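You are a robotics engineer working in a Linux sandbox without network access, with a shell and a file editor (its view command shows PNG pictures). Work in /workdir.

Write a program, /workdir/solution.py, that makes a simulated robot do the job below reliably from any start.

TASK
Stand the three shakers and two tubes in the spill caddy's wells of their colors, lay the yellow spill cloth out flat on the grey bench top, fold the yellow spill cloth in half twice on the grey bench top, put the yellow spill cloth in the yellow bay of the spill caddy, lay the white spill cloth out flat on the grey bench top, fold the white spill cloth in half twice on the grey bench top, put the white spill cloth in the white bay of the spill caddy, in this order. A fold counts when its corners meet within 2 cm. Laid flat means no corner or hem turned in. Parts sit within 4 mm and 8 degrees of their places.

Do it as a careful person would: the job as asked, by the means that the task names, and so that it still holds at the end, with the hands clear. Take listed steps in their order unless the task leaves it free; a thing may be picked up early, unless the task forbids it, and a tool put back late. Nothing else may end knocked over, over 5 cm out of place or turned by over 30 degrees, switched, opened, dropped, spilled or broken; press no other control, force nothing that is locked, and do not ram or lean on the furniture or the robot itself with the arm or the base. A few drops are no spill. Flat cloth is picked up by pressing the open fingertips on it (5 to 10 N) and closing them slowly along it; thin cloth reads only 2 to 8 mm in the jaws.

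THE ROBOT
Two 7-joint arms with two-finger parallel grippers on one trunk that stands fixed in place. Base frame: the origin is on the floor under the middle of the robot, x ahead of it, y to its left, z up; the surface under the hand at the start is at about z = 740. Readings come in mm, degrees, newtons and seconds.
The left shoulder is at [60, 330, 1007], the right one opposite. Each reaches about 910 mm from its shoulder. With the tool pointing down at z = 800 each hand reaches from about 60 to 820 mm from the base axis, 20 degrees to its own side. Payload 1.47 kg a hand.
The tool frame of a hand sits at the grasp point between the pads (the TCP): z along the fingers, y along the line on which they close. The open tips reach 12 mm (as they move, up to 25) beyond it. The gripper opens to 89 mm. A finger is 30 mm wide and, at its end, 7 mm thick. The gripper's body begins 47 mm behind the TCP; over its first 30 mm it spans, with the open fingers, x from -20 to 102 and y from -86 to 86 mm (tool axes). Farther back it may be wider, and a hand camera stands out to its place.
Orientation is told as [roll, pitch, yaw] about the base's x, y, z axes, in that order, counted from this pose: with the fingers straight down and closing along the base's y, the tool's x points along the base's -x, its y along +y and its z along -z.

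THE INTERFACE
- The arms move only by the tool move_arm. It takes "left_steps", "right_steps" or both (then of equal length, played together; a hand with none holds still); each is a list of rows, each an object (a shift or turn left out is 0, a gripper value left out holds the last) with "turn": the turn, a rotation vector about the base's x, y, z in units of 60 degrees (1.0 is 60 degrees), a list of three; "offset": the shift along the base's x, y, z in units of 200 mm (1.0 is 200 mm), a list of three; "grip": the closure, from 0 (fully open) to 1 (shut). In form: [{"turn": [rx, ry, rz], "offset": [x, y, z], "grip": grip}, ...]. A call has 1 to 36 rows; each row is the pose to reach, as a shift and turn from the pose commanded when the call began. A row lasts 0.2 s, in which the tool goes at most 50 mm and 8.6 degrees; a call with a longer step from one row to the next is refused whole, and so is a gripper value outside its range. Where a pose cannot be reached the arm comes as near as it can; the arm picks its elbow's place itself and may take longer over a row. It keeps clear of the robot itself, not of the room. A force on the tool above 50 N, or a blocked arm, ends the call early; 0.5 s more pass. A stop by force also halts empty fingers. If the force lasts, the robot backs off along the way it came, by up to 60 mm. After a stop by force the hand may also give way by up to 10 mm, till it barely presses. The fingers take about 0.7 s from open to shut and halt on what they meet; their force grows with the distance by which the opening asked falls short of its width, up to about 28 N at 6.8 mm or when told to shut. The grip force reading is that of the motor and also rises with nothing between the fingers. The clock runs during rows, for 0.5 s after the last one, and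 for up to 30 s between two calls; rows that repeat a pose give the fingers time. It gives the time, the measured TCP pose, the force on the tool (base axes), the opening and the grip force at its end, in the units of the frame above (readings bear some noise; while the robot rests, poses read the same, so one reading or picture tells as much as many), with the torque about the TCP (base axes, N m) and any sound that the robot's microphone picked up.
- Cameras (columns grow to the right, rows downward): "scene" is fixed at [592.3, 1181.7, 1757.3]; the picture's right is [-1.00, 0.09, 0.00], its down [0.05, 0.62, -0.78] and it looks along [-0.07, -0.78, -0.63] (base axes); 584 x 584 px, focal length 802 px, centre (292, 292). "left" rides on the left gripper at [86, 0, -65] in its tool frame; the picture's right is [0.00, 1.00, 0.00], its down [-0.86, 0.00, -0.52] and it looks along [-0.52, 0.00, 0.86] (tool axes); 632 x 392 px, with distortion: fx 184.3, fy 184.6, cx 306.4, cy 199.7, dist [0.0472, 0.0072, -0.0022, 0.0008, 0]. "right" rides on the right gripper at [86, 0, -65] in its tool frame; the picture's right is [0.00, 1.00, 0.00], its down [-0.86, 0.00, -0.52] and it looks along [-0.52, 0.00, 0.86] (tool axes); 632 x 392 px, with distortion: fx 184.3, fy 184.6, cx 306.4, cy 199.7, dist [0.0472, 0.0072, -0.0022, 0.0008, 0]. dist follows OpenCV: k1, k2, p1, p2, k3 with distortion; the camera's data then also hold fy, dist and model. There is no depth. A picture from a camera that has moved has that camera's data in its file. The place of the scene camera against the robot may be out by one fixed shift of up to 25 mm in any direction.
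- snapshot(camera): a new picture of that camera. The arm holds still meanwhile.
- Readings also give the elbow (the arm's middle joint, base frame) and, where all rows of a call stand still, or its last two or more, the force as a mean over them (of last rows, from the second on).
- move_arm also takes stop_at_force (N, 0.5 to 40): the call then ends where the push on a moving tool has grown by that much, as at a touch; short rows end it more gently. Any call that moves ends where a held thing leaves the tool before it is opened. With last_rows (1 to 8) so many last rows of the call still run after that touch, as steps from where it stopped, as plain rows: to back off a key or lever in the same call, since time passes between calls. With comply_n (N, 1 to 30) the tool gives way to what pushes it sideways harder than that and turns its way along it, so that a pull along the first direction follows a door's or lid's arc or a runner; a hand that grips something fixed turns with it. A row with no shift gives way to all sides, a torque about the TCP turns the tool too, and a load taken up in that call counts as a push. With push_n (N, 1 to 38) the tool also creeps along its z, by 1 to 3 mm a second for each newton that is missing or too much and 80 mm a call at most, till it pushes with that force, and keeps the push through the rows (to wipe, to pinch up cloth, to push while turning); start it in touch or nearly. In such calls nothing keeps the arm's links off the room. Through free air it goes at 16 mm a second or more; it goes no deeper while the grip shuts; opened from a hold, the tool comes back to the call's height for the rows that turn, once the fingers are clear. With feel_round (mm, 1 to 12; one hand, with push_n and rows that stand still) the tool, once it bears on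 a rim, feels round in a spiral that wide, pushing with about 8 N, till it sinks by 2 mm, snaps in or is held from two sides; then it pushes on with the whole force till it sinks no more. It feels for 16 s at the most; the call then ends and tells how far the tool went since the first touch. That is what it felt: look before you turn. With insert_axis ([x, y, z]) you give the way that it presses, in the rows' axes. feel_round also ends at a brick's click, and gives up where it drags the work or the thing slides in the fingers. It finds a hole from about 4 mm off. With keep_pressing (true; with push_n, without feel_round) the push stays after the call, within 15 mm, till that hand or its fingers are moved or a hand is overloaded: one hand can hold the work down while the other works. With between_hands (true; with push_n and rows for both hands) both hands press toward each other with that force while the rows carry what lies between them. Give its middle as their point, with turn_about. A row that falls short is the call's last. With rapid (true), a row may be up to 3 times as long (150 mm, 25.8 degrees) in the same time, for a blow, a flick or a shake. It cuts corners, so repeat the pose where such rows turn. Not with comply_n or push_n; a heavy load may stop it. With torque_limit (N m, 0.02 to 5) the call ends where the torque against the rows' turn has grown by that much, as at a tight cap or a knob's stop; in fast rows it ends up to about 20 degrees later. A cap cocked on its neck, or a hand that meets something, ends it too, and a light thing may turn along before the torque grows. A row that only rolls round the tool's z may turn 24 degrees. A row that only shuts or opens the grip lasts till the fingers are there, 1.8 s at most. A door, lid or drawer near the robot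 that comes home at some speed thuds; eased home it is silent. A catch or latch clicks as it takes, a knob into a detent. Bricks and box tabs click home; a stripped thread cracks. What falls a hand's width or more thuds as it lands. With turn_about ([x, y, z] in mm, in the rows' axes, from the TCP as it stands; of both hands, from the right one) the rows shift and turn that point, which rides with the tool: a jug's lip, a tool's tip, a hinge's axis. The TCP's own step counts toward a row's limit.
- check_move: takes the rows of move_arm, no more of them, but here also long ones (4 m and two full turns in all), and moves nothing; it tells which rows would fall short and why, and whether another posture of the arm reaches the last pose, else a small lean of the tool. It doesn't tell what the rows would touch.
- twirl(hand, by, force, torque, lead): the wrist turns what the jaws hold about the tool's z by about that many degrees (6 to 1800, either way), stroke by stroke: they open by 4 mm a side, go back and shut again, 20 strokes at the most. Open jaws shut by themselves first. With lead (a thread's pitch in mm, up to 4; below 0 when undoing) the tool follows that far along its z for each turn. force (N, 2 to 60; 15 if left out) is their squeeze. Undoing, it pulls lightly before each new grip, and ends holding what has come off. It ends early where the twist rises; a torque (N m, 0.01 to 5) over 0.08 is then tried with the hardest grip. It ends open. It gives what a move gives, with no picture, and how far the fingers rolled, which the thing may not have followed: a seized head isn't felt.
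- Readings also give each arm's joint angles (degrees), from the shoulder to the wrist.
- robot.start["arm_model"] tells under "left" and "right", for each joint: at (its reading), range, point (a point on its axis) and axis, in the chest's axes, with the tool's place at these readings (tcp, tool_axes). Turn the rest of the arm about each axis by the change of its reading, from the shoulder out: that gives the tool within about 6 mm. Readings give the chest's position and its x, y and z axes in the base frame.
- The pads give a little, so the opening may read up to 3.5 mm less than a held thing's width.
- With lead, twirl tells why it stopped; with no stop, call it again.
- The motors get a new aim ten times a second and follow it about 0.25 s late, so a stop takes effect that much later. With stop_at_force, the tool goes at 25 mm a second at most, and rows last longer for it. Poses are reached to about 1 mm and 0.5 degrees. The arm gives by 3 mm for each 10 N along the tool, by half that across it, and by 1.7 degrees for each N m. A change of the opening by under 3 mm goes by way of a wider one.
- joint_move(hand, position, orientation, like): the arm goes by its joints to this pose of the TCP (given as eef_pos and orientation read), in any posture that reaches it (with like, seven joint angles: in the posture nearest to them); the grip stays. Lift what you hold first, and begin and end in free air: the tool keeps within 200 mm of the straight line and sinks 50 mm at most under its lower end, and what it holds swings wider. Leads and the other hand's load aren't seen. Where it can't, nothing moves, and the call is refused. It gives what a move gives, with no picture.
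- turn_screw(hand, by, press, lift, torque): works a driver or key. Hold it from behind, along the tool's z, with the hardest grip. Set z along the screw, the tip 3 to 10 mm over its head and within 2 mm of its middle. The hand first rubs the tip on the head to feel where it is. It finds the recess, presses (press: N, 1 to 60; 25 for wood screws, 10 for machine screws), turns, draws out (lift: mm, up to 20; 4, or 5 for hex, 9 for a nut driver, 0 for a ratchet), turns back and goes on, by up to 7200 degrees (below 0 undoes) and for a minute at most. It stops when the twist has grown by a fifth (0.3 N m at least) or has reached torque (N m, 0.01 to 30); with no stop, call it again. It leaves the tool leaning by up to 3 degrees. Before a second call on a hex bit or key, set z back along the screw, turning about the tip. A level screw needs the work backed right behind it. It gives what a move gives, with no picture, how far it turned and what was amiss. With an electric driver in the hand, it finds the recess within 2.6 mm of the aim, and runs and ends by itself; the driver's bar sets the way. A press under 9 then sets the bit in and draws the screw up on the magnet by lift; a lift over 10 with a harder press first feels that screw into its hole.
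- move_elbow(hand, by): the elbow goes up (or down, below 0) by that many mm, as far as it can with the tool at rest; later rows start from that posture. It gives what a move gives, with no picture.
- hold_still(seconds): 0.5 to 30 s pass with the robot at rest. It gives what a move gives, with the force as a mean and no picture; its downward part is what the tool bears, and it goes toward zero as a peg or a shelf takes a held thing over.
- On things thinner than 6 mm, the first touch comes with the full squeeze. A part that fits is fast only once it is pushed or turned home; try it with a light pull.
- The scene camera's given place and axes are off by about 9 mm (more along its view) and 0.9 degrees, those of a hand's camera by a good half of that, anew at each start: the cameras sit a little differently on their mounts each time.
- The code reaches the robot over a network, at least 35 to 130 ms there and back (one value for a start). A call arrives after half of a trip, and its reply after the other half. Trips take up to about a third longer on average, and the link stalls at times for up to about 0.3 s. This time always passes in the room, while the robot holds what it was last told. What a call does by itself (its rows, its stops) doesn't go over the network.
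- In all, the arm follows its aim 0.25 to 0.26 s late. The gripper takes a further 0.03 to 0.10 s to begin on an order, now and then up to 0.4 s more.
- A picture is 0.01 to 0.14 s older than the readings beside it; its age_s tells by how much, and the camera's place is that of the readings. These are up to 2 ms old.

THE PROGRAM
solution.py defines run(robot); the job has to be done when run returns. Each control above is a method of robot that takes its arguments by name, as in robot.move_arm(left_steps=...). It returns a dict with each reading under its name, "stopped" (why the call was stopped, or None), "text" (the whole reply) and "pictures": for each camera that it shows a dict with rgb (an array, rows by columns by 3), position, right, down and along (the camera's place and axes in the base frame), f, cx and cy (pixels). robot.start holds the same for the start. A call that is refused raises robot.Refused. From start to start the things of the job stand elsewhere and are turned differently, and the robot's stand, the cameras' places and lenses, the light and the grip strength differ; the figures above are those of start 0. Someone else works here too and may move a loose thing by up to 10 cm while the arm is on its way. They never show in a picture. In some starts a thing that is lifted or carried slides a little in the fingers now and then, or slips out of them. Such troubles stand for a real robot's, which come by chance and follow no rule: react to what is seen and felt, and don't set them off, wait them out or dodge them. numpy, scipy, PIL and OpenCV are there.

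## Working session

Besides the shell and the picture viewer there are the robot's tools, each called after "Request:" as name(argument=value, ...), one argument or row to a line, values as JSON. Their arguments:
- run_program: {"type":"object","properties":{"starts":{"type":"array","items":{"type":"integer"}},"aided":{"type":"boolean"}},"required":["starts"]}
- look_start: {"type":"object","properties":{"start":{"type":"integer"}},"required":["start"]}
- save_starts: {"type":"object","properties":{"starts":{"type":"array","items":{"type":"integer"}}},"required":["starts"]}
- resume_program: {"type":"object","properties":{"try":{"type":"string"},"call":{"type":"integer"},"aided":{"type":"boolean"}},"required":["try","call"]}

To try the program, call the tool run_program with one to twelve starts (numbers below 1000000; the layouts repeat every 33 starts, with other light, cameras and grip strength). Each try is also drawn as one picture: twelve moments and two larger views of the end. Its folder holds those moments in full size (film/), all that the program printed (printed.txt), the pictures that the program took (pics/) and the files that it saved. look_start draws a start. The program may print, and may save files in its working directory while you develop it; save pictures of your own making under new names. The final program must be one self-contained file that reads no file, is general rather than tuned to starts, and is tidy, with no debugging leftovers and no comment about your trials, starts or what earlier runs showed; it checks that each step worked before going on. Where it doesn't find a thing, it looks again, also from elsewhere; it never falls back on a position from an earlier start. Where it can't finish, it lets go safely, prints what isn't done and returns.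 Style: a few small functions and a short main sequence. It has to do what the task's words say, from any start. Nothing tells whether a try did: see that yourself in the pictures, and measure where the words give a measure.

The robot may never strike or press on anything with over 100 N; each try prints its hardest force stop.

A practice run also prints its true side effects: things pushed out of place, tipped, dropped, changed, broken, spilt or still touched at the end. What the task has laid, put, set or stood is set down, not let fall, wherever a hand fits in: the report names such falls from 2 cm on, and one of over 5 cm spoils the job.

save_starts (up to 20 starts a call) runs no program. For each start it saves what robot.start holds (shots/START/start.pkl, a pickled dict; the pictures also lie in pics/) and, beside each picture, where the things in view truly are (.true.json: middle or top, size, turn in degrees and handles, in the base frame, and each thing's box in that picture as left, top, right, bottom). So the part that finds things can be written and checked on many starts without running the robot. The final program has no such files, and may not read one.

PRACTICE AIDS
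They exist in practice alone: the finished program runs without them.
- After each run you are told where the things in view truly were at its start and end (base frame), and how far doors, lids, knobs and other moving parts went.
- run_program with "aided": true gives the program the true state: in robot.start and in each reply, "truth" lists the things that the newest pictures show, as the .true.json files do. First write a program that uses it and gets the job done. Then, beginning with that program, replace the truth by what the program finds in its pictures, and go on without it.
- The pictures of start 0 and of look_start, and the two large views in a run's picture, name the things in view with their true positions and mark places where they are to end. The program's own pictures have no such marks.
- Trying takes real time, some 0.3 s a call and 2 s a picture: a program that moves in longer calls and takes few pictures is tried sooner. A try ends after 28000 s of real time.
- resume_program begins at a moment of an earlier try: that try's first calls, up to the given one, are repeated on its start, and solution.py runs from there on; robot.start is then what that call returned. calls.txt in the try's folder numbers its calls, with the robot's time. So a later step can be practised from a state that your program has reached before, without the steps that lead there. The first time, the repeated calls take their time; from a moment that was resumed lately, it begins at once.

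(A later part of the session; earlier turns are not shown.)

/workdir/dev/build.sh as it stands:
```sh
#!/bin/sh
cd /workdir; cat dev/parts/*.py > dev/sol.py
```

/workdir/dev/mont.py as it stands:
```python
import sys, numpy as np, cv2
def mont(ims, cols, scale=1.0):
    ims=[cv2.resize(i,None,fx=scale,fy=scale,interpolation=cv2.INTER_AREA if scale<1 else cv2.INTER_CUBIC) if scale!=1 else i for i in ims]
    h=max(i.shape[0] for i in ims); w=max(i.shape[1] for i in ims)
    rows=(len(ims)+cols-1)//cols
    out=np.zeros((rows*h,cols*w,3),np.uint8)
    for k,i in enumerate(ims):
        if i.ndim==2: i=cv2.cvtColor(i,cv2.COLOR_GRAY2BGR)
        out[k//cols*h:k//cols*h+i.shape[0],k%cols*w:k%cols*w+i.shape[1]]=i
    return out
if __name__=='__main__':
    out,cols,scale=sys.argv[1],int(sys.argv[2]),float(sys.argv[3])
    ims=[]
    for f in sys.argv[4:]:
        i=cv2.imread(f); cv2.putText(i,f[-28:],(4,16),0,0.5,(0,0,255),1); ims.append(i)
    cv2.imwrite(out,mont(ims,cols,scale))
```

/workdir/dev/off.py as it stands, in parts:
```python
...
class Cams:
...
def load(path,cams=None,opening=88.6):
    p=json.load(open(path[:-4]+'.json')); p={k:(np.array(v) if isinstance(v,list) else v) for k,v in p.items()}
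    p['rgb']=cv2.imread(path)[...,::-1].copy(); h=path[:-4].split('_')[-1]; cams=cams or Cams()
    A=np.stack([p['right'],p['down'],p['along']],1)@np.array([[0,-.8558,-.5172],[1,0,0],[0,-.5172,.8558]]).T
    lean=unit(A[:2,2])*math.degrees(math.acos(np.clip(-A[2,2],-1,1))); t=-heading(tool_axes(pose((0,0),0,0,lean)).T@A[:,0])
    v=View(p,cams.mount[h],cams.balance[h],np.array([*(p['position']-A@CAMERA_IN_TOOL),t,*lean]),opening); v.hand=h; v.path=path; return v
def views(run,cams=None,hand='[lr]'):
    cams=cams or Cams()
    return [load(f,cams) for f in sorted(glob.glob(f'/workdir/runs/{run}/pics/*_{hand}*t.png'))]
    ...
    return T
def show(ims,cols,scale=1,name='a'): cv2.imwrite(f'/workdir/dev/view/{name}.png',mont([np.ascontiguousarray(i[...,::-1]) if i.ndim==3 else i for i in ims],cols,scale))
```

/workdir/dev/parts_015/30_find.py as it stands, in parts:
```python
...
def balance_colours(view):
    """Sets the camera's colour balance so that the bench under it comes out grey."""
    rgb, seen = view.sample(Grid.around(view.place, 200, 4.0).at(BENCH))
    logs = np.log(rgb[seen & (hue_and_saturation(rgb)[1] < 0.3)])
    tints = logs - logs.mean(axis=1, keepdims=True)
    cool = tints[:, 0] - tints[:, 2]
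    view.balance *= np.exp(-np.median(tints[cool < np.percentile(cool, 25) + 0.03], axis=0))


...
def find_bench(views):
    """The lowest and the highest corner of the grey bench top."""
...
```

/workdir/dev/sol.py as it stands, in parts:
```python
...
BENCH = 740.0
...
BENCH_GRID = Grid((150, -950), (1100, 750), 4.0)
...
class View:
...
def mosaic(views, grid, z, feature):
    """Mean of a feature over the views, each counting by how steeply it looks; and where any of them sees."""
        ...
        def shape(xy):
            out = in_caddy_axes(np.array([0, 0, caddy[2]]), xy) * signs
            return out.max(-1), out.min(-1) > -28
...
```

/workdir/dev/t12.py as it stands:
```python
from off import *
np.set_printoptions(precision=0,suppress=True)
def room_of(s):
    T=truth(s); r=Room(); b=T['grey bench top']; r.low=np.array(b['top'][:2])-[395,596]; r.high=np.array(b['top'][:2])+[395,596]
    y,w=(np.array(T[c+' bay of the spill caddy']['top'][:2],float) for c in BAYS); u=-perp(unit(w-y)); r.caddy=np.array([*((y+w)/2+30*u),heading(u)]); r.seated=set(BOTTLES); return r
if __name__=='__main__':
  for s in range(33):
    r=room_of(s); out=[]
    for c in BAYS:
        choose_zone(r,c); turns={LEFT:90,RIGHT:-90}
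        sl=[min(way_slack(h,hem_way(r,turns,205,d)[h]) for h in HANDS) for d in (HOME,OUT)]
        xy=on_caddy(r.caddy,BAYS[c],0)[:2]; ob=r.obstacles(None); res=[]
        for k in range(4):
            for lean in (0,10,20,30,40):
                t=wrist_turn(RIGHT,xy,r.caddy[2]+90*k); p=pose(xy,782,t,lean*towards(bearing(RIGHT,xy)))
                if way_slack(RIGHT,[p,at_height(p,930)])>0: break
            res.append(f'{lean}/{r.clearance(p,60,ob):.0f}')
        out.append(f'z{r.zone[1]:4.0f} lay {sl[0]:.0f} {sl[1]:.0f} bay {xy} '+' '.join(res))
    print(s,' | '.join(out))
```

View /workdir/dev/view/a.png

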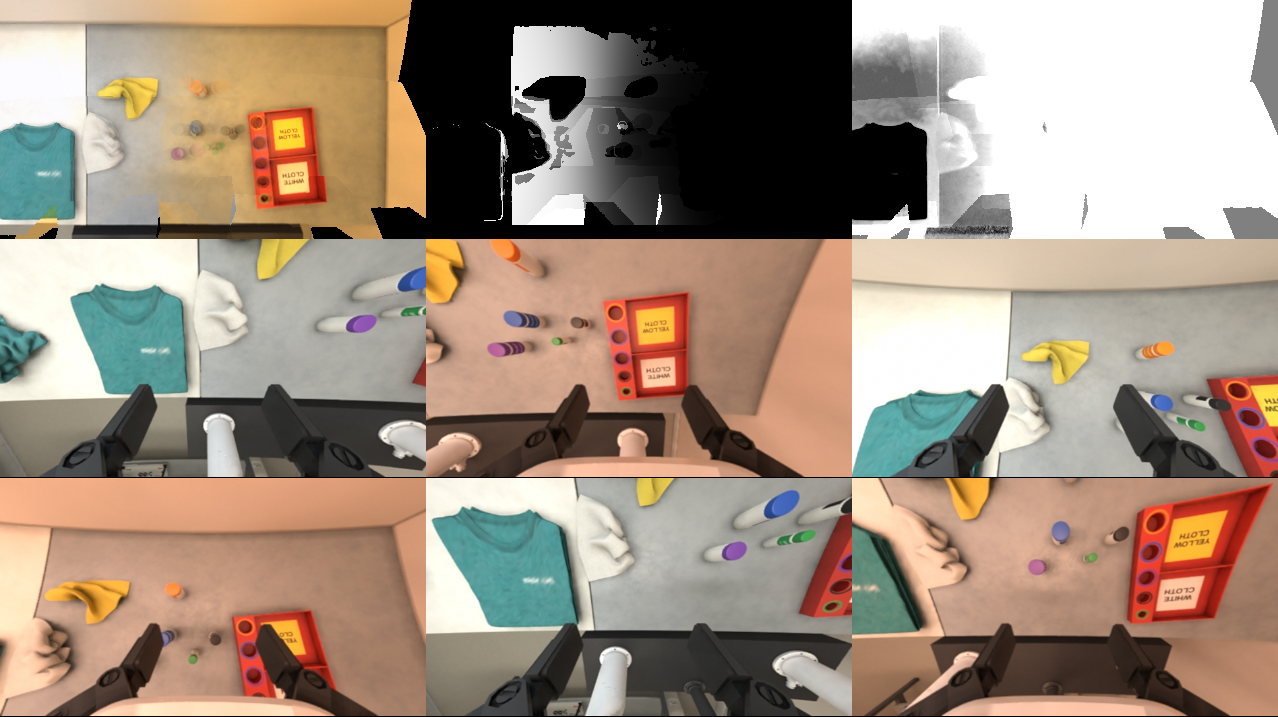

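```bash
cd /workdir/dev; python3 - <<'E'
import re
p='parts/30_find.py'; s=open(p).read()
old=s[s.index('    logs = np.log(rgb[seen & (hue'):s.index('    cool = tints')]
new='''    logs = np.log(rgb[seen])
    tints = logs - logs.mean(axis=1, keepdims=True)
    tints = tints[np.linalg.norm(tints - np.median(tints, axis=0), axis=1) < 0.13]
'''
s=s.replace(old,new); open(p,'w').write(s)
E
sh build.sh; cat > t19.py <<'E'
from off import *
import t12
np.set_printoptions(precision=2,suppress=True)
for run in sorted(glob.glob('/workdir/runs/01[3456]_start*')):
    r=run.split('/')[-1]; c=Cams(); V=[load(f,c) for f in sorted(glob.glob(f'{run}/pics/*_[lr]*t.png'))[2:8]]
    for v in V[-2:]: balance_colours(v)
    lo,hi=find_bench(V); T=t12.room_of(int(r.split('start')[1])); np.set_printoptions(precision=2,suppress=True)
    e=np.r_[lo-T.low,hi-T.high]
    if abs(e).max()>14 or abs(np.log(c.balance['right'])).max()>.13 or abs(np.log(c.balance['left'])).max()>.13: print(r,c.balance['left'],c.balance['right'],e)
c=Cams(); V=views('016_start129',c)[2:8]
for v in V[-2:]: balance_colours(v)
im=np.dstack([mosaic(V,BENCH_GRID,BENCH,lambda r:r[...,k])[0] for k in range(3)]).clip(0,255).astype('u1')
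g=(mosaic(V,BENCH_GRID,BENCH,looks_like_bench)[0]*255).astype('u1')
w=(np.clip(mosaic(V[1::2],BENCH_GRID,BENCH,whiteness)[0]*128+64,0,255)).astype('u1')
show([im[::-1,::-1],g[::-1,::-1],w[::-1,::-1]],3,1)
E
python3 t19.py
```

```text
013_start9 [1.01 0.98 1.01] [0.96 0.98 1.06] [-10.  16.  -4.  12.]
014_start102 [1.01 1.   0.99] [1.03 0.99 0.98] [ 2. 16.  4.  4.]
014_start105 [1.06 0.99 0.95] [1.01 0.99 1.  ] [-16.   0.  -2.   0.]
014_start109 [0.99 1.   1.01] [1.01 0.99 1.  ] [ 2. 16.  4.  8.]
014_start111 [0.99 0.97 1.03] [1.02 0.99 0.99] [-6. 34.  0.  6.]
015_start113 [1.   0.99 1.01] [0.99 0.99 1.02] [ 2. 16. -8.  8.]
015_start115 [1.04 0.99 0.97] [0.98 0.99 1.02] [ -6. -26.   4.   2.]
015_start119 [1.02 0.99 0.99] [0.99 0.99 1.01] [-2. 16.  4. 12.]
015_start123 [1.03 1.   0.97] [1.04 0.99 0.97] [ 6. 24.  8. 12.]
016_start126 [1.02 0.99 1.  ] [1.01 0.99 1.  ] [ -6. -20.   0.  -4.]
016_start127 [1.01 0.99 1.  ] [1.03 0.99 0.98] [-10.  20.   0.   8.]
016_start129 [0.99 0.99 1.02] [0.81 1.02 1.21] [ 2. 36.  4. 12.]
016_start130 [1.04 0.98 0.98] [1.01 0.99 1.  ] [-6. 16. -4.  8.]
016_start135 [0.99 0.99 1.02] [0.99 0.99 1.02] [ 2. 20.  0. 12.]
```

View /workdir/dev/view/a.png

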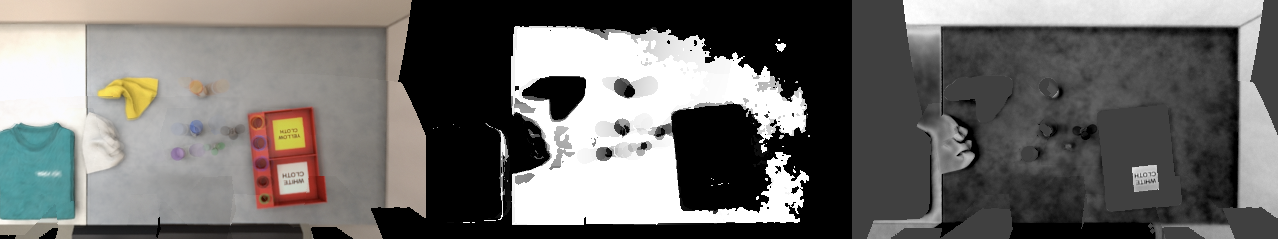

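```bash
cd /workdir; ls runs/016_start124 | grep -E "^s_" | head -40 | tr '\n' ' '; python3 - <<'E'
import sys,glob,cv2; sys.path.insert(0,'dev')
from mont import mont
ims=[]
for s in (124,125,130,132):
    f=sorted(glob.glob(f'runs/016_start{s}/s_*.png'))
    a=[x for x in f if 'pinched' in x][:1]+[x for x in f if 'ownend' in x][:1]+[x for x in f if 'hang' in x][:1]+[x for x in f if 'bay' in x][:1]
    ims+=[cv2.resize(cv2.imread(x),(300,200) if 'bay' not in x else (200,200)) for x in a]
cv2.imwrite('dev/view/a.png',mont(ims,4,1.0))
E
```

```text
s_00_strip.png s_01_strip.png s_02_ownpinched.png s_03_ownend.png s_04_pack.png s_05_ownhang.png s_06_pack.png s_07_ownhang.png s_08_pack.png s_09_strip.png s_10_strip.png s_11_ownpinched.png s_12_ownend.png s_13_pack.png s_14_ownhang.png s_15_pack.png s_16_ownhang.png s_17_pack.png s_18_ownhang.png s_19_bay.png s_20_strip.png s_21_strip.png s_22_ownpinched.png s_23_ownend.png s_24_pack.png s_25_ownpulled.png s_26_pack.png s_27_ownslid.png s_28_pack.png s_29_ownhang.png s_30_pack.png s_31_ownhang.png s_32_pack.png 
```

View /workdir/dev/view/a.png

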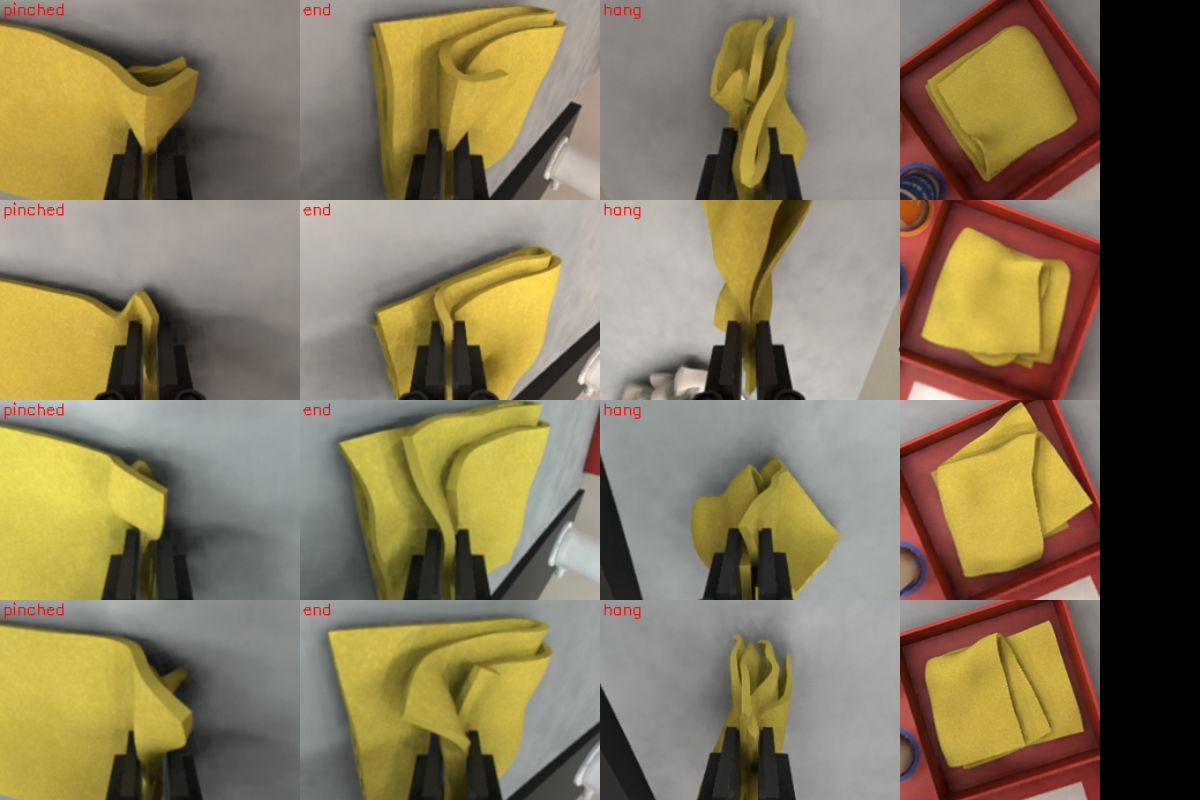

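```bash
cd /workdir; python3 -c "
import mujoco,os; print(mujoco.__version__); print(os.listdir(os.path.dirname(mujoco.__file__)))"; which gcc g++ cc clang; python3 -c "import numba" ; python3 -c "import matplotlib; print(matplotlib.__version__)"; pip list 2>/dev/null | wc -l; lscpu | grep -E "Model name|^CPU\(s\)"
```

```text
3.10.0
['_callbacks.cpython-313-x86_64-linux-gnu.so', '_render.cpython-313-x86_64-linux-gnu.so', 'libmujoco.so.3.10.0', '_structs.cpython-313-x86_64-linux-gnu.so', 'usd', 'vfs_test.py', 'specs_test.py', '_rollout.cpython-313-x86_64-linux-gnu.so', 'rollout.py', 'viewer_test.py', 'egl', '_functions.cpython-313-x86_64-linux-gnu.so', 'glfw', '__init__.py', 'rendering', '_specs.cpython-313-x86_64-linux-gnu.so', '_enums.cpython-313-x86_64-linux-gnu.so', 'render_test.py', 'experimental', 'plugin', '_constants.cpython-313-x86_64-linux-gnu.so', 'sysid', '_errors.cpython-313-x86_64-linux-gnu.so', 'minimize.py', 'msh2obj_test.py', 'renderer.py', 'memory_leak_test.py', 'renderer_test.py', 'introspect', 'cgl', 'gl_context.py', 'minimize_test.py', 'viewer.py', 'msh2obj.py', 'bindings_test.py', '__pycache__', 'rollout_test.py', 'osmesa', 'testdata', '_simulate.cpython-313-x86_64-linux-gnu.so', 'include']
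0which: no gcc in (/usr/local/sbin:/usr/local/bin:/usr/sbin:/usr/bin:/sbin:/bin)
which: no g++ in (/usr/local/sbin:/usr/local/bin:/usr/sbin:/usr/bin:/sbin:/bin)
which: no cc in (/usr/local/sbin:/usr/local/bin:/usr/sbin:/usr/bin:/sbin:/bin)
which: no clang in (/usr/local/sbin:/usr/local/bin:/usr/sbin:/usr/bin:/sbin:/bin)
Traceback (most recent call last):
  File "<string>", line 1, in <module>
    import numba
ModuleNotFoundError: No module named 'numba'
Traceback (most recent call last):
  File "<string>", line 1, in <module>
    import matplotlib; print(matplotlib.__version__)
    ^^^^^^^^^^^^^^^^^
ModuleNotFoundError: No module named 'matplotlib'
bash: lscpu: command not found
```

```bash
cd /workdir; python3 - <<'E'
import sys,glob,cv2; sys.path.insert(0,'dev')
from mont import mont
ims=[]
for s,k in ((124,0),(125,1),(130,0),(128,0)):
    f=sorted(glob.glob(f'runs/016_start{s}/s_*ownend.png'))
    i=cv2.imread(f[k])[:140,20:240]
    ims+=[cv2.resize(i,None,fx=3,fy=3,interpolation=cv2.INTER_CUBIC)]
cv2.imwrite('dev/view/a.png',mont(ims,2,1.0))
E
```

```text
(no output)
```

View /workdir/dev/view/a.png

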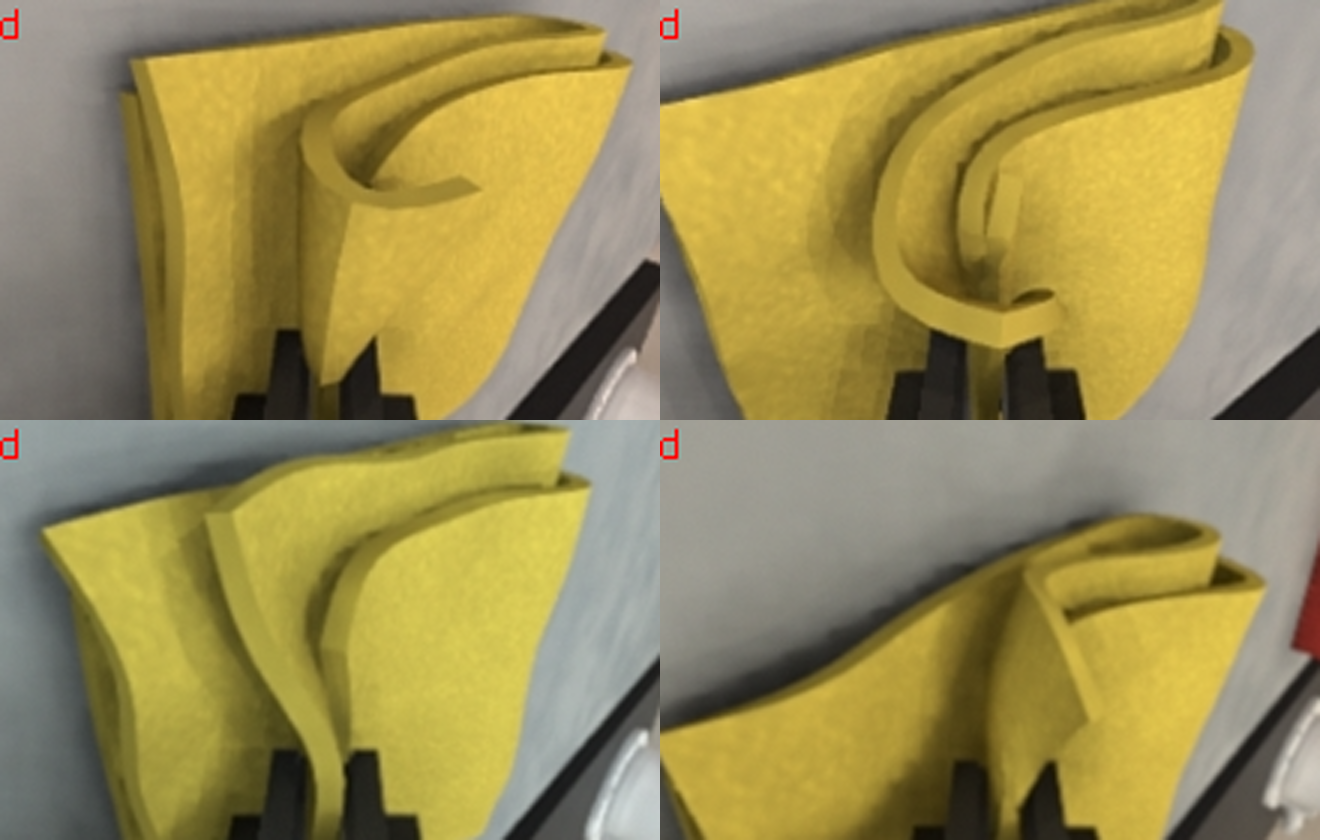

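```bash
mkdir -p /workdir/dev/sim; cd /workdir/dev/sim; cat > m0.py <<'E'
import mujoco,numpy as np,time,sys
N=13;h=.25/(N-1)
xml=f'''<mujoco><size memory="200M"/><option timestep="0.002" integrator="Euler" solver="CG" iterations="60" tolerance="1e-7" jacobian="sparse"/>
<worldbody><geom type="plane" size="1 1 .1" friction=".6"/>
<flexcomp name="c" type="grid" count="{N} {N} 1" spacing="{h} {h} {h}" dim="2" radius=".0011" mass=".02" pos="0 0 .0012">
<edge equality="true" damping="0.0"/><elasticity young="2e4" poisson="0" thickness=".002" elastic2d="bend"/>
<contact selfcollide="auto" condim="3" friction=".6" solref=".005 1" internal="false"/></flexcomp></worldbody></mujoco>'''
m=mujoco.MjModel.from_xml_string(xml); d=mujoco.MjData(m); mujoco.mj_forward(m,d)
print(m.nv,m.nflexedge,m.nflexelem,d.ncon)
X=d.flexvert_xpos.copy(); Y=X.copy(); up=X[:,0]>1e-6; Y[up,0]*=-1; Y[up,2]+=.008; Y[abs(X[:,0])<1e-6,2]+=.004
d.qpos[:]=(Y-X).ravel(); t=time.time()
for i in range(1000):
    mujoco.mj_step(m,d)
    if i%200==0: print(d.ncon,d.solver_niter[0],np.round(d.flexvert_xpos[6::N,2]*1000,1))
print(time.time()-t)
E
python3 m0.py
```

```text
507 456 288 0
0 27 [1.2 1.2 1.2 1.2 1.2 1.2 5.2 9.2 9.2 9.2 9.2 9.2 9.2]
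100 60 [-1.1 -3.4 -1.2 -0.2 -3.7 -4.   0.4  2.2  1.9  3.   1.1 -0.7  0.8]
100 60 [-0.3 -2.9  0.1 -0.4 -4.2 -5.1  0.2  0.  -0.4  1.6  2.3  1.2  2.1]
100 58 [ 0.6 -2.2  0.2 -0.  -3.  -4.7 -0.   0.6  0.9  2.5  3.2  0.5  2.6]
100 56 [ 0.5 -0.9  0.6  0.1 -3.7 -2.5 -0.2  0.2 -1.6  2.8  4.2  1.2  2.5]
2.3557891845703125
```

```bash
cd /workdir/dev/sim; cat > cl.py <<'E'
"""my own toy cloth (mm, s): PBD stretch, explicit shear/bend, V-T and E-E contacts with friction, idealised grips"""
import os; os.environ['OMP_NUM_THREADS']=os.environ['OPENBLAS_NUM_THREADS']='1'
import numpy as np, cv2, copy
from scipy import sparse
from scipy.spatial import cKDTree
G=9810.
dot=lambda a,b:np.einsum('...i,...i->...',a,b)
nrm=lambda a:np.sqrt(dot(a,a))
class Cloth:
    def __init__(s,N=13,Lb=15.,shear=1.,mu=.5,mut=.7,T=2.2,dt=1/500,drag=4.,seed=0):
        s.N=N; s.h=250/(N-1); s.mu,s.mut,s.T,s.dt,s.drag=mu,mut,T,dt,drag; s.rng=np.random.default_rng(seed)
        s.kb=G*Lb**3/s.h**2; s.ks=shear*G*250   # per unit mass
        u=np.linspace(-125,125,N); s.M=np.stack(np.meshgrid(u,u,indexing='ij'),-1).reshape(-1,2)
        s.X=np.c_[s.M,np.full(N*N,T/2)]; s.V=np.zeros_like(s.X); I=np.arange(N*N).reshape(N,N); tri=[]
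        for i in range(N-1):
            for j in range(N-1):
                a,b,c,d=I[i,j],I[i+1,j],I[i+1,j+1],I[i,j+1]
                tri+=[(a,b,c),(a,c,d)] if (i+j)%2 else [(a,b,d),(b,c,d)]
        s.tri=np.array(tri); s.edge=np.unique(np.sort(np.r_[s.tri[:,:2],s.tri[:,1:],s.tri[:,::2]],1),axis=0)
        s.okvt=~(s.tri[None]==np.arange(N*N)[:,None,None]).any(-1); s.okee=~(s.edge[:,None,:,None]==s.edge[None,:,None,:]).any((-1,-2))
        s.grips={}; s.k=0; s.film=[]; s.corner=[I[0,0],I[0,-1],I[-1,-1],I[-1,0]]; s.press=None
    def weights(s,uv):
        uv=np.atleast_2d(uv); f=np.clip((uv+125)/s.h,0,s.N-1-1e-6); i=f.astype(int); r=f-i; W=np.zeros((len(uv),s.N**2))
        for a in (0,1):
            for b in (0,1): W[np.arange(len(uv)),(i[:,0]+a)*s.N+i[:,1]+b]=abs(1-a-r[:,0])*abs(1-b-r[:,1])
        return W
    def detect(s):
        X=s.X; R=s.T+1.2+min(5,2*4*s.dt*nrm(s.V).max()); P=X[s.tri]
        m=cKDTree(X).sparse_distance_matrix(cKDTree(P.mean(1)),s.h*.76+R/2,output_type='ndarray'); v,t=m['i'],m['j']; k=s.okvt[v,t]; v,t=v[k],t[k]
        a=P[t,0]; e1=P[t,1]-a; e2=P[t,2]-a; q=X[v]-a; d11,d12,d22,q1,q2=dot(e1,e1),dot(e1,e2),dot(e2,e2),dot(q,e1),dot(q,e2); D=d11*d22-d12**2+1e-9
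        b1=(d22*q1-d12*q2)/D; b2=(d11*q2-d12*q1)/D; n=q-b1[:,None]*e1-b2[:,None]*e2; k=(b1>-.03)&(b2>-.03)&(b1+b2<1.03)&(dot(n,n)<R*R)
        idx=[np.c_[v[k],s.tri[t[k]]]]; w=[np.c_[np.ones(k.sum()),b1[k]+b2[k]-1,-b1[k],-b2[k]]]; ns=[n[k]]
        E=X[s.edge]; p=cKDTree(E.mean(1)).query_pairs(s.h*1.05,output_type='ndarray'); p=p[s.okee[p[:,0],p[:,1]]]; a,b=E[p[:,0]],E[p[:,1]]
        e1=a[:,1]-a[:,0]; e2=b[:,1]-b[:,0]; r=a[:,0]-b[:,0]; A,B,C,D,F=dot(e1,e1),dot(e1,e2),dot(e2,e2),dot(e1,r),dot(e2,r)
        u=np.clip((B*F-C*D+.5e-3*A*C)/(A*C*1.001-B*B),0,1); z=np.clip((B*u+F)/C,0,1); u=np.clip((B*z-D)/A,0,1); n=r+u[:,None]*e1-z[:,None]*e2
        k=(dot(n,n)<R*R)&(u>.02)&(u<.98)&(z>.02)&(z<.98)
        idx.append(np.c_[s.edge[p[k,0]],s.edge[p[k,1]]]); w.append(np.c_[1-u[k],u[k],z[k]-1,-z[k]]); ns.append(n[k])
        idx,w,n=map(np.concatenate,(idx,w,ns)); s.n=n/(nrm(n)[:,None]+1e-9)
        s.A=sparse.csr_matrix((w.ravel(),idx.ravel(),np.arange(0,w.size+1,4)),shape=(len(w),len(X))); s.At=s.A.T.tocsr(); s.Aabs=abs(s.A); s.Atabs=abs(s.At)
    def forces(s):
        N,h=s.N,s.h; X=s.X.reshape(N,N,3); F=np.zeros_like(X); F[...,2]=-G
        for Y,H in ((X,F),(X.transpose(1,0,2),F.transpose(1,0,2))):
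            e=Y[1:]-Y[:-1]; e/=nrm(e)[...,None]; c=np.clip(dot(e[1:],e[:-1]),-.995,.999999); k=(s.kb/h*np.arccos(c)/np.sqrt(1-c*c))[...,None]; c=c[...,None]
            g1=k*(e[1:]-c*e[:-1]); g2=k*(e[:-1]-c*e[1:]); H[:-2]-=g1; H[1:-1]+=g1-g2; H[2:]+=g2
        a,b,c,d=X[:-1,:-1],X[1:,:-1],X[1:,1:],X[:-1,1:]; t=(a-b+c-d)*(2*s.kb/h**2); p,q=c-a,d-b; g=((dot(p,p)-dot(q,q))/(4*h*h)*s.ks/(2*h*h))[...,None]
        F[:-1,:-1]+=g*p-t; F[1:,1:]-=g*p+t; F[1:,:-1]+=t-g*q; F[:-1,1:]+=t+g*q
        return F.reshape(-1,3)
    def step(s):
        if s.k%4==0: s.detect()
        s.k+=1; N,dt=s.N,s.dt; V=s.V.reshape(N,N,3); L=np.zeros_like(V); d=V[1:]-V[:-1]; L[1:]-=d; L[:-1]+=d; d=V[:,1:]-V[:,:-1]; L[:,1:]-=d; L[:,:-1]+=d
        X0=s.X; X=X0+dt*((s.V+.02*L.reshape(-1,3))*(1-s.drag*dt)+dt*s.forces()); Y=X.reshape(N,N,3)
        for W,Pi,goal in s.grips.values(): X+=Pi@(goal-W@X)
        for Z in (Y,Y.transpose(1,0,2)):
            for o in ((0,1) if s.k%2 else (1,0)):
                a,b=Z[o:-1:2],Z[o+1::2]; e=b-a; e*=(.5-.5*s.h/nrm(e))[...,None]; a+=e; b-=e
        for W,Pi,goal in s.grips.values(): X+=Pi@(goal-W@X)
        if s.A.shape[0]:
            r0=s.A@X0
            for _ in range(2):
                r=s.A@X; pen=np.maximum(s.T-dot(r,s.n),0); act=pen>0; cnt=s.Aabs@(s.Atabs@act)+1e-9
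                t=r-r0; t-=dot(t,s.n)[:,None]*s.n; t*=np.minimum(1,s.mu*pen/(nrm(t)+1e-9))[:,None]
                X+=s.At@((pen[:,None]*s.n-t)*(act/cnt)[:,None])
        pen=np.maximum(s.T/2-X[:,2],0); X[:,2]+=pen; t=X[:,:2]-X0[:,:2]; X[:,:2]-=t*np.minimum(1,s.mut*pen/(nrm(t)+1e-9))[:,None]
        s.V=(X-X0)/dt; s.X=X
    def grab(s,name,uv):
        W=s.weights(uv); s.grips[name]=[W,W.T@np.linalg.inv(W@W.T+.03*np.eye(len(W))),W@s.X]
    def goal(s,name): return s.grips[name][2].copy()
    def run(s,secs,f=None):
        n=int(secs/s.dt)
        for i in range(n):
            if f:
                for k,g in f((i+1)/n).items(): s.grips[k][2]=g
            s.step()
    def carry(s,ways,speed=120):
        """ways: name -> list of (translation, rotvec deg) from now, about the grip's centre"""
        from scipy.spatial.transform import Rotation as R
        g={k:s.goal(k) for k in ways}; w={k:np.array([np.zeros(6)]+[np.r_[p,np.zeros(6-len(p))] for p in v]) for k,v in ways.items()}
        d=np.max([nrm(np.diff(v[:,:3],axis=0))+.7*nrm(np.diff(v[:,3:],axis=0)) for v in w.values()],0); t=np.r_[0,np.cumsum(d+1e-6)]; n=int(t[-1]/speed/s.dt)+1; P={}
        for k,v in w.items():
            p=np.stack([np.interp(np.linspace(0,t[-1],n+1)[1:],t,v[:,j]) for j in range(6)],1); c=g[k].mean(0)
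            P[k]=c+p[:,None,:3]+np.einsum('nij,kj->nki',R.from_rotvec(p[:,3:],degrees=True).as_matrix(),g[k]-c)
        for i in range(n):
            for k in P: s.grips[k][2]=P[k][i]
            s.step()
    def under(s,xy,layers=None):
        """material points over that place, from the top down"""
        P=s.X[s.tri]; a=P[:,0,:2]; e1=P[:,1,:2]-a; e2=P[:,2,:2]-a; q=np.array(xy)-a; cr=lambda u,v:u[:,0]*v[:,1]-u[:,1]*v[:,0]; D=cr(e1,e2)+1e-9; b=np.c_[cr(q,e2)/D,cr(e1,q)/D]; b=np.c_[1-b.sum(1),b]; k=(b>=0).all(1)
        z=dot(b[k],P[k,:,2]); return np.einsum('ki,kij->kj',b[k],s.M[s.tri[k]])[np.argsort(-z)][:layers]
    def corners(s): return s.X[s.corner]
    def spread(s): c=s.corners(); return nrm(c[:,None]-c[None]).max()
    def shot(s,tag='',az=50,el=35,scale=1.15,size=(260,200),centre=None):
        a,e=np.radians([az,el]); r=np.array([-np.sin(a),np.cos(a),0]); f=np.array([np.cos(a)*np.cos(e),np.sin(a)*np.cos(e),np.sin(e)]); u=np.cross(f,r)
        X=s.X-(s.X.min(0)+s.X.max(0))/2; px=np.c_[X@r,-X@u]*scale+np.array(size)/2; im=np.full((size[1],size[0],3),200,'u1'); P=s.X[s.tri]; n=np.cross(P[:,1]-P[:,0],P[:,2]-P[:,0]); n/=nrm(n)[:,None]
        for t in np.argsort(P.mean(1)@f+3*P.mean(1)[:,2]*(el>5)):
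            sh=.45+.55*abs(n[t]@np.array([.3,.3,.9])); cv2.fillConvexPoly(im,(px[s.tri[t]]*8).astype('i4'),[int(sh*c) for c in ((60,210,240) if n[t]@f>0 else (240,190,120))],cv2.LINE_8,3)
        I=np.arange(s.N**2).reshape(s.N,s.N)
        for l in (I[0],I[-1],I[:,0],I[:,-1]): cv2.polylines(im,[(px[l]*8).astype('i4')],False,(40,40,40),1,cv2.LINE_AA,3)
        for c,col in zip(s.corner,((0,0,255),(0,160,0),(255,0,0),(255,0,255))): cv2.circle(im,tuple(px[c].astype(int).tolist()),2,col,-1)
        cv2.putText(im,tag,(2,12),0,.4,(0,0,0),1); s.film.append(im)
def save(films,cols,name='a'):
    import sys; sys.path.insert(0,'/workdir/dev'); from mont import mont; cv2.imwrite(f'/workdir/dev/view/{name}.png',mont(films,cols))
def pleat(c,name,spots,across,w=50,layers=1,gapw=None):
    """ideal pleat pinch at several spots; `across` = closing direction"""
    across=np.array(across,float); along=np.array([-across[1],across[0]]); names=[]
    for i,xy in enumerate(spots):
        for sg in (-1,1):
            uv=np.concatenate([c.under(np.array(xy)+sg*across*(w/2+1)+k*along,layers) for k in (-12,0,12)]); c.grab((i,sg),uv)
        c.V[nrm(c.X[:,:2]-xy)<w/2,2]+=250
    g={k:c.goal(k) for k in c.grips}; gapw=gapw or c.T*layers+3
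    def f(t):
        out={}
        for k,v in g.items():
            p=v.copy(); p[:,:2]-=k[1]*across*(w/2+1-gapw/2)*t; z=v[:,2]-v[:,2].min(); p[:,:2]+=k[1]*across*((-z+z.mean())*t*(layers>1)*0)[:,None]; out[k]=p
        if t<.3:
            for xy in spots: c.V[nrm(c.X[:,:2]-xy)<w/3,2]+=2*G*c.dt
        return out
    c.run(.5,f)
    for i in range(len(spots)):
        a,b=c.grips.pop((i,-1)),c.grips.pop((i,1)); W=np.r_[a[0],b[0]]; c.grips[f'{name}{i}']=[W,W.T@np.linalg.inv(W@W.T+.03*np.eye(len(W))),np.r_[a[2],b[2]]]
def fold1(c,off=4):
    pleat(c,'h',[(off,-91),(off,91)],(1,0))
    way=[(0,0,123),(-15,0,13+92-12),(-128,0,13+92-28),(-200,0,27),(-230,0,11)]
    c.carry({k:way for k in c.grips},150); c.grips.clear(); c.run(.6)
    c.X[:,:2]-=(c.X[:,:2].min(0)+c.X[:,:2].max(0))/2
E
cat > e1.py <<'E'
from cl import *; import time,pickle
np.set_printoptions(precision=1,suppress=True); F=[]
for Lb,sh in ((12,1),(16,1),(16,.3)):
    t=time.time(); c=Cloth(Lb=Lb,shear=sh); fold1(c); c.shot(f'{Lb} {sh}',scale=.8); c.shot(az=90,el=0,scale=1.8); F+=c.film; print(time.time()-t,c.k*c.dt,c.X[:,2].max(),np.ptp(c.X,axis=0),c.corners().ravel())
save(F,2)
E
python3 e1.py
```

```text
1.6983606815338135 3.716 6.920892181203829 [129.8 251.2   5.8] [  60.8 -125.1    1.1   60.6  124.7    1.1   59.7  125.6    3.2   59.9
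 -125.6    3.2]
1.7103304862976074 3.716 10.860392874012998 [130.2 250.9   9.8] [  60.7 -124.6    1.1   60.3  125.3    1.1   58.9  125.4    3.2   58.8
 -125.4    3.2]
1.4789822101593018 3.716 15.736849311793598 [139.  252.7  14.6] [  58.9 -119.4    1.1   57.4  126.3    1.1   54.7  125.     3.2   53.6
 -126.3    3.1]
```

```bash
cd /workdir/dev/sim; cat > st.py <<'E'
from cl import *
np.set_printoptions(precision=0,suppress=True,linewidth=200)
def rep(c):
    k=c.corners(); o=k[np.argsort(k[:,2])]; d=o[:,:2]-o[0,:2]
    return f'spread {c.spread():4.1f} end {d[1:,1]} hem {d[1:,0]} size {np.ptp(c.X,axis=0)}'
def endover(c,xs=(0,),deep=12,over=0,h=8,top=90):
    y0,y1=c.X[:,1].min(),c.X[:,1].max(); x0=(c.X[:,0].min()+c.X[:,0].max())/2
    for i,x in enumerate(xs): c.grab(i,np.concatenate([c.under((x0+x+k,y0+d)) for k in (-12,0,12) for d in (deep-8,deep+8)]))
    L=y1-y0-2*deep+over; way=[(0,L*a,z,-r,0,0) for a,z,r in ((.03,25,40),(.2,top*.8,75),(.5,top,110),(.8,top*.6,150),(1,h,175))]
    c.carry({k:way for k in c.grips},150); c.run(.2); c.shot('held'); c.grips.clear(); c.run(.8)
def midline(c,off=0,run=230,xs=(0,),w=50,sweep=28):
    m=(c.X.min(0)+c.X.max(0))/2; pleat(c,'m',[(m[0]+x,m[1]-off) for x in xs],(0,1),w,2)
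    way=[(0,0,123),(0,-15,13+92-12),(0,-(run-102),13+92-sweep),(0,-(run-30),27),(0,-run,11)]
    c.carry({k:way for k in c.grips},150); c.shot('held'); c.grips.clear(); c.run(.8)
E
cat > e2.py <<'E'
from st import *
from multiprocessing import Pool
def job(a):
    c=Cloth(**a); fold1(c); out=[f'{a} h1 {c.X[:,2].max():.0f}']; F=[]
    for f in (endover,midline):
        d=copy.deepcopy(c); f(d); out.append(rep(d)); d.shot(f.__name__); d.shot(az=0,el=0,scale=1.7); F+=d.film[1:]
    return out,F
R=Pool(2).map(job,[dict(N=N,Lb=Lb,shear=sh) for N,Lb,sh in ((13,14,1),(13,18,1),(13,18,.25),(13,22,1),(17,16,1),(13,18,4))])
for o,f in R: print(*o,sep=' | ')
save(sum((f for o,f in R),[]),4)
E
time python3 e2.py
```

```text
{'N': 13, 'Lb': 14, 'shear': 1} h1 9 | spread 43.7 end [ 32. -12. -12.] hem [-4. -4. -5.] size [132. 157.  20.] | spread 13.4 end [ 4.  7. -6.] hem [-0.  2.  3.] size [128. 134.  12.]
{'N': 13, 'Lb': 18, 'shear': 1} h1 12 | spread 47.0 end [ 31. -12. -15.] hem [-8. -2. -1.] size [133. 158.  21.] | spread 13.9 end [ 3.  7. -7.] hem [0. 3. 3.] size [129. 133.  13.]
{'N': 13, 'Lb': 18, 'shear': 0.25} h1 14 | spread 33.9 end [25. -4. -8.] hem [-0. -7. -9.] size [147. 148.   8.] | spread 36.4 end [31. 33. 23.] hem [  6. -16.   6.] size [144. 147.  28.]
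{'N': 13, 'Lb': 22, 'shear': 1} h1 18 | spread 49.9 end [ 33. -12. -17.] hem [-7. -7. -6.] size [133. 162.  25.] | spread 16.5 end [  2.   3. -12.] hem [ 1. 10.  9.] size [136. 133.  17.]
{'N': 17, 'Lb': 16, 'shear': 1} h1 16 | spread 34.4 end [ 21. -10. -13.] hem [-5. -7. -7.] size [138. 156.  16.] | spread 18.0 end [-6. -2. -7.] hem [-15. -18.  -7.] size [141. 137.  20.]
{'N': 13, 'Lb': 18, 'shear': 4} h1 11 | spread 39.2 end [24.  2. -4.] hem [-13.  13.  15.] size [140. 143.  27.] | spread 12.7 end [ 5.  6. -6.] hem [-2. -0.  2.] size [128. 132.  12.]
real	0m18.111s
user	0m33.049s
sys	0m0.076s
```

View /workdir/dev/view/a.png

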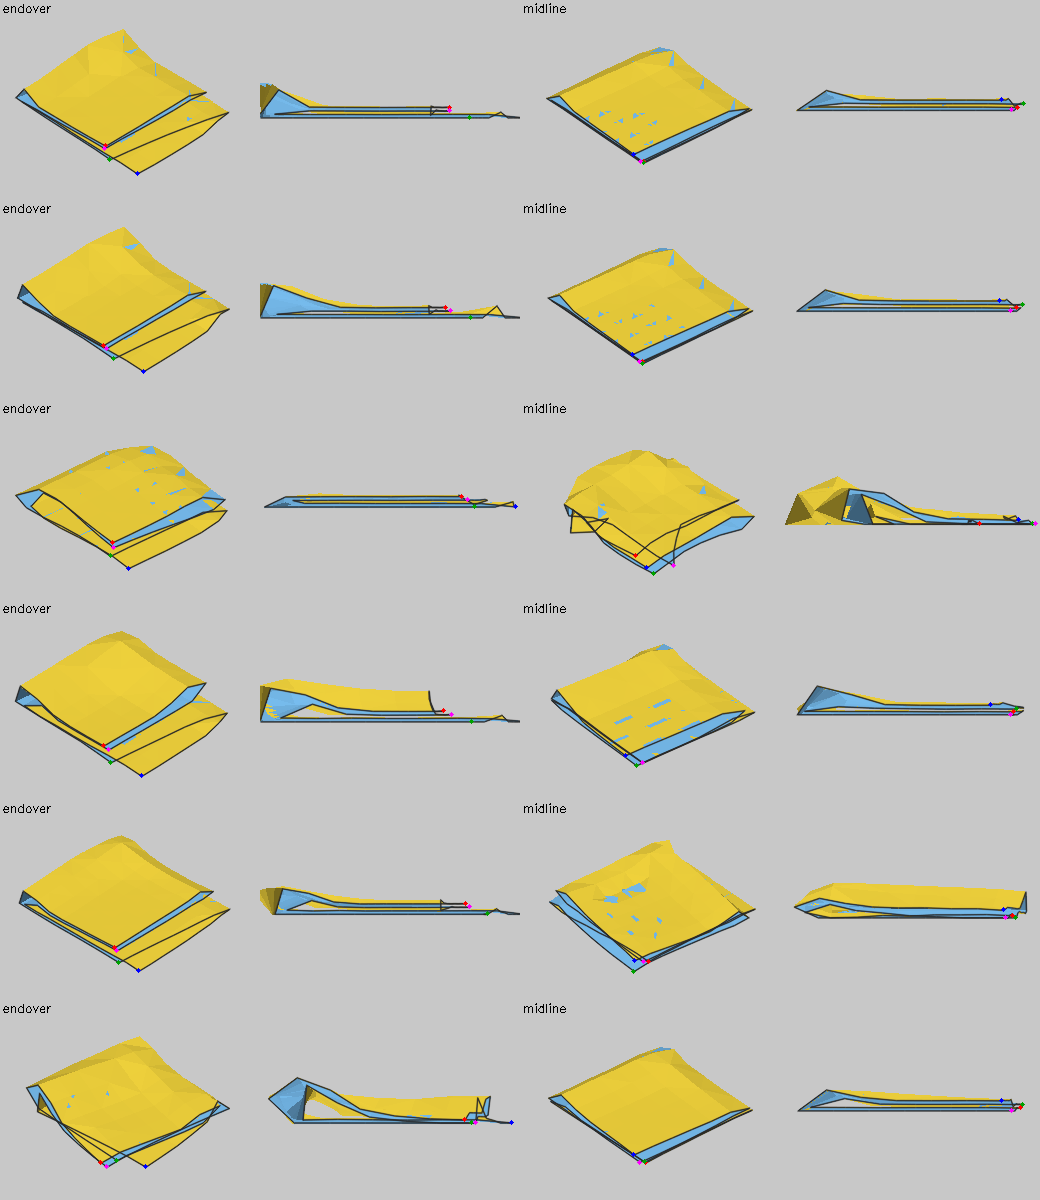

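```bash
cd /workdir; cat runs/015_start112/solution.py | head -50; ls runs/015_start112 | tr '\n' ' '; grep -n "def fold_c" -A22 dev/parts_015/* dev/*.py runs/015_start112/*.py | head -40; grep -n "def second_fold\|def fold_" -A24 dev/70_cloth_run014.py.txt | head -70
```

```text
import sys; sys.path.insert(0,'/workdir/dev')
from sol import *
from dbg import *
from devx import *
FOLDS=[(fold_a,dict()),(fold_b,dict()),(fold_a,dict(lean=36,h=26,sweep=0)),(fold_c,dict()),(fold_a,dict(lean=25,h=22,sweep=40)),(fold_a,dict(span=32,lean=25,h=20,sweep=30))]
MOVES=['end','crease','hem','loop']
def run(robot):
    np.set_printoptions(precision=1,suppress=True,linewidth=250)
    s=Spy(robot); rig=Rig(s); room=Room(); n=start_no(); P.update(fallback=['corner','middle'][n%2],layforce=[7,7,4][n%3],off1=[0,0,3,-3][n%4]); print(P)
    try:
        if n==112: apart(rig,robot)
        first_survey(rig,room)
        print('bench',room.low,room.high,'caddy',room.caddy,'mount',rig.mount[RIGHT])
        stock_bottles(rig,room); print('BOTTLES DONE')
        for ci,colour in enumerate(BAYS):
          try:
            choose_zone(room,colour); print('zone',room.zone); P['tag']='first'
            o=flatten(rig,room,colour); print('FLAT')
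            first_fold(rig,room,o); P['tag']='fold1'; room.cloths[colour]=np.array([room.low[0]+215,room.zone[1]]); o=see_cloth(rig,room,colour)
            u,v=frame(o,OUT,perp(OUT)); c=o.points[np.argmax(o.points@(u+v))]; close_look(rig,c,unit(u+v),'fold1'); rise(rig)
            f,kw=FOLDS[(n+3*ci+ci*(n//6))%6]; print('FOLD',f.__name__,kw); uv=f(rig,room,o,**kw); P['tag']=f.__name__
            if uv is None: break
            o=see_cloth(rig,room,colour); u,v=frame(o,*uv); good=check(rig,o,u,v,f.__name__+str(list(kw.values())).replace(' ',''))
            ms=MOVES[(n//2+ci)%4:]+MOVES[:(n//2+ci)%4]
            for m in ms[:2]:
                out={'end':u,'crease':-v,'hem':v,'loop':-u}[m]; print('MOVE',m)
                if max(o.box()[2:])>175: break
                shift_pack(rig,room,o,out,span=55 if m=='loop' else 45); P['tag']=m; room.cloths[colour]=room.zone
                o=see_cloth(rig,room,colour); u,v=frame(o,u,v); good=check(rig,o,u,v,m)
            if ci==0:
                shift_pack(rig,room,o,u,goal=bay_middle(room,colour))
                w=look_at(rig,RIGHT,bay_middle(room,colour),1000,0); save(np.clip(w.sample(Grid.around(bay_middle(room,colour),110,.78).at(752))[0],0,255).astype('u1')[::-1,::-1,::-1],'bay')
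          except Trouble: print(traceback.format_exc()); break
        print('DONE')
    except Exception: print(traceback.format_exc())
calls.txt film film.png log.txt o_00_yellow.png o_01_yellow.png o_02_yellow.png o_03_yellow.png o_04_yellow.png o_05_yellow.png o_06_yellow.png o_07_white.png o_08_white.png o_09_white.png o_10_white.png o_11_white.png o_12_white.png o_13_white.png pics printed.txt s_00_closefold1.png s_01_ownpinched.png s_02_ownend.png s_03_ownopen.png s_04_ownswept.png s_05_closefold_a[25,22,40].png s_06_ownhang.png s_07_closeend.png s_08_ownhang.png s_09_closecrease.png s_10_ownhang.png s_11_bay.png s_12_closefold1.png s_13_ownhang.png s_14_ownhalf.png s_15_ownend.png s_16_closefold_b[].png s_17_ownhang.png s_18_closecrease.png s_19_ownhang.png s_20_closehem.png solution.py 195:def fold_over(rig, grips, ends, width, force, lean):
196-    """Pinches a ridge along the line of the fold, lifts it till both halves hang, and trails them to `ends`."""
197-    hover(rig, grips, width)
198-    if not pinch(rig, grips, width, force):
199-        return
200-    ways = {hand: laying_way(raised(end, lean / 3), HOME, (SHEET - width) / 2 - 8, P.get("foldrun", 230)) for hand, end in ends.items()}
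201-    for way in ways.values():
202-        way[-2][4:] = way[-1][4:] = lean * OUT
203-    if rig.move({hand: [raised(p, 125), raised(ways[hand][0], 12)] for hand, p in grips.items()}, step=20, settle=2):
204-        P.get("hang", lambda: 0)()  #DEV
205-        rig.move(ways, step=20)
206-    release(rig, list(grips), P.get("letgo", 36))
207-
208-
209-def first_fold(rig, room, outline):
210-    middle, axis, _, _ = outline.box()
211-    line = max((axis, -axis, perp(axis), -perp(axis)), key=lambda v: v[1])
212-    reach = SHEET / 2 - P.get("inset", 34)
213-    grips, ends = {}, {}
214-    for hand in HANDS:
215-        spot = middle + SIDE[hand] * reach * line
216-        grips[hand] = pose(spot, TOUCH, wrist_turn(hand, spot, heading(SIDE[hand] * line)))
217-        ends[hand] = pose((room.low[0] + 85, room.zone[1] + SIDE[hand] * reach), TOUCH + 11, 90 * SIDE[hand])
218-    fold_over(rig, grips, ends, PINCH, 7, P.get("lean1", 0))
219-
--
221:def second_fold(rig, room, outline):
222-    middle, axis, _, _ = outline.box()
223-    across = -perp(axis * np.sign(axis[1]))
224-    grip = pose(middle - across * P.get("toridge", 0), TOUCH + 4, wrist_turn(RIGHT, middle, heading(across)))
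225-    end = pose((room.low[0] + 110, room.zone[1]), TOUCH + 18, 90)
226-    fold_over(rig, {RIGHT: grip}, {RIGHT: end}, P.get("w2", PINCH), P.get("f2", 7), P.get("lean2", 0))
227-
228-
229-def bay_middle(room, colour):
230-    return on_caddy(room.caddy, BAYS[colour], FLOOR)[:2]
231-
232-
233-def bay_stance(room, colour, skew):
234-    """The best pose for laying a folded cloth in its bay, with the hand turned by `skew` against the cloth's sides."""
235-    xy, obstacles = bay_middle(room, colour), room.obstacles(None)
236-    stances = [pose(xy, TOUCH + 16, wrist_turn(RIGHT, xy, room.caddy[2] + skew + k * 90)) for k in range(4)]
237-    return max(stances, key=lambda p: min(way_slack(RIGHT, [p, at_height(p, CARRY)]), room.clearance(p, 70, obstacles)))
238-
239-
240-def stow(rig, room, colour, outline):
241-    middle, axis, _, _ = outline.box()
242-    along = max((axis, -axis, perp(axis), -perp(axis)), key=lambda v: v[0])
243-    width, skew = P.get("w3", 70), P.get("skew", 0)
244-    spot = middle + P.get("du", 0) * along + P.get("dv", 0) * perp(along)
245-    grip = pose(spot, TOUCH + 14, wrist_turn(RIGHT, spot, heading(along) + skew))
```

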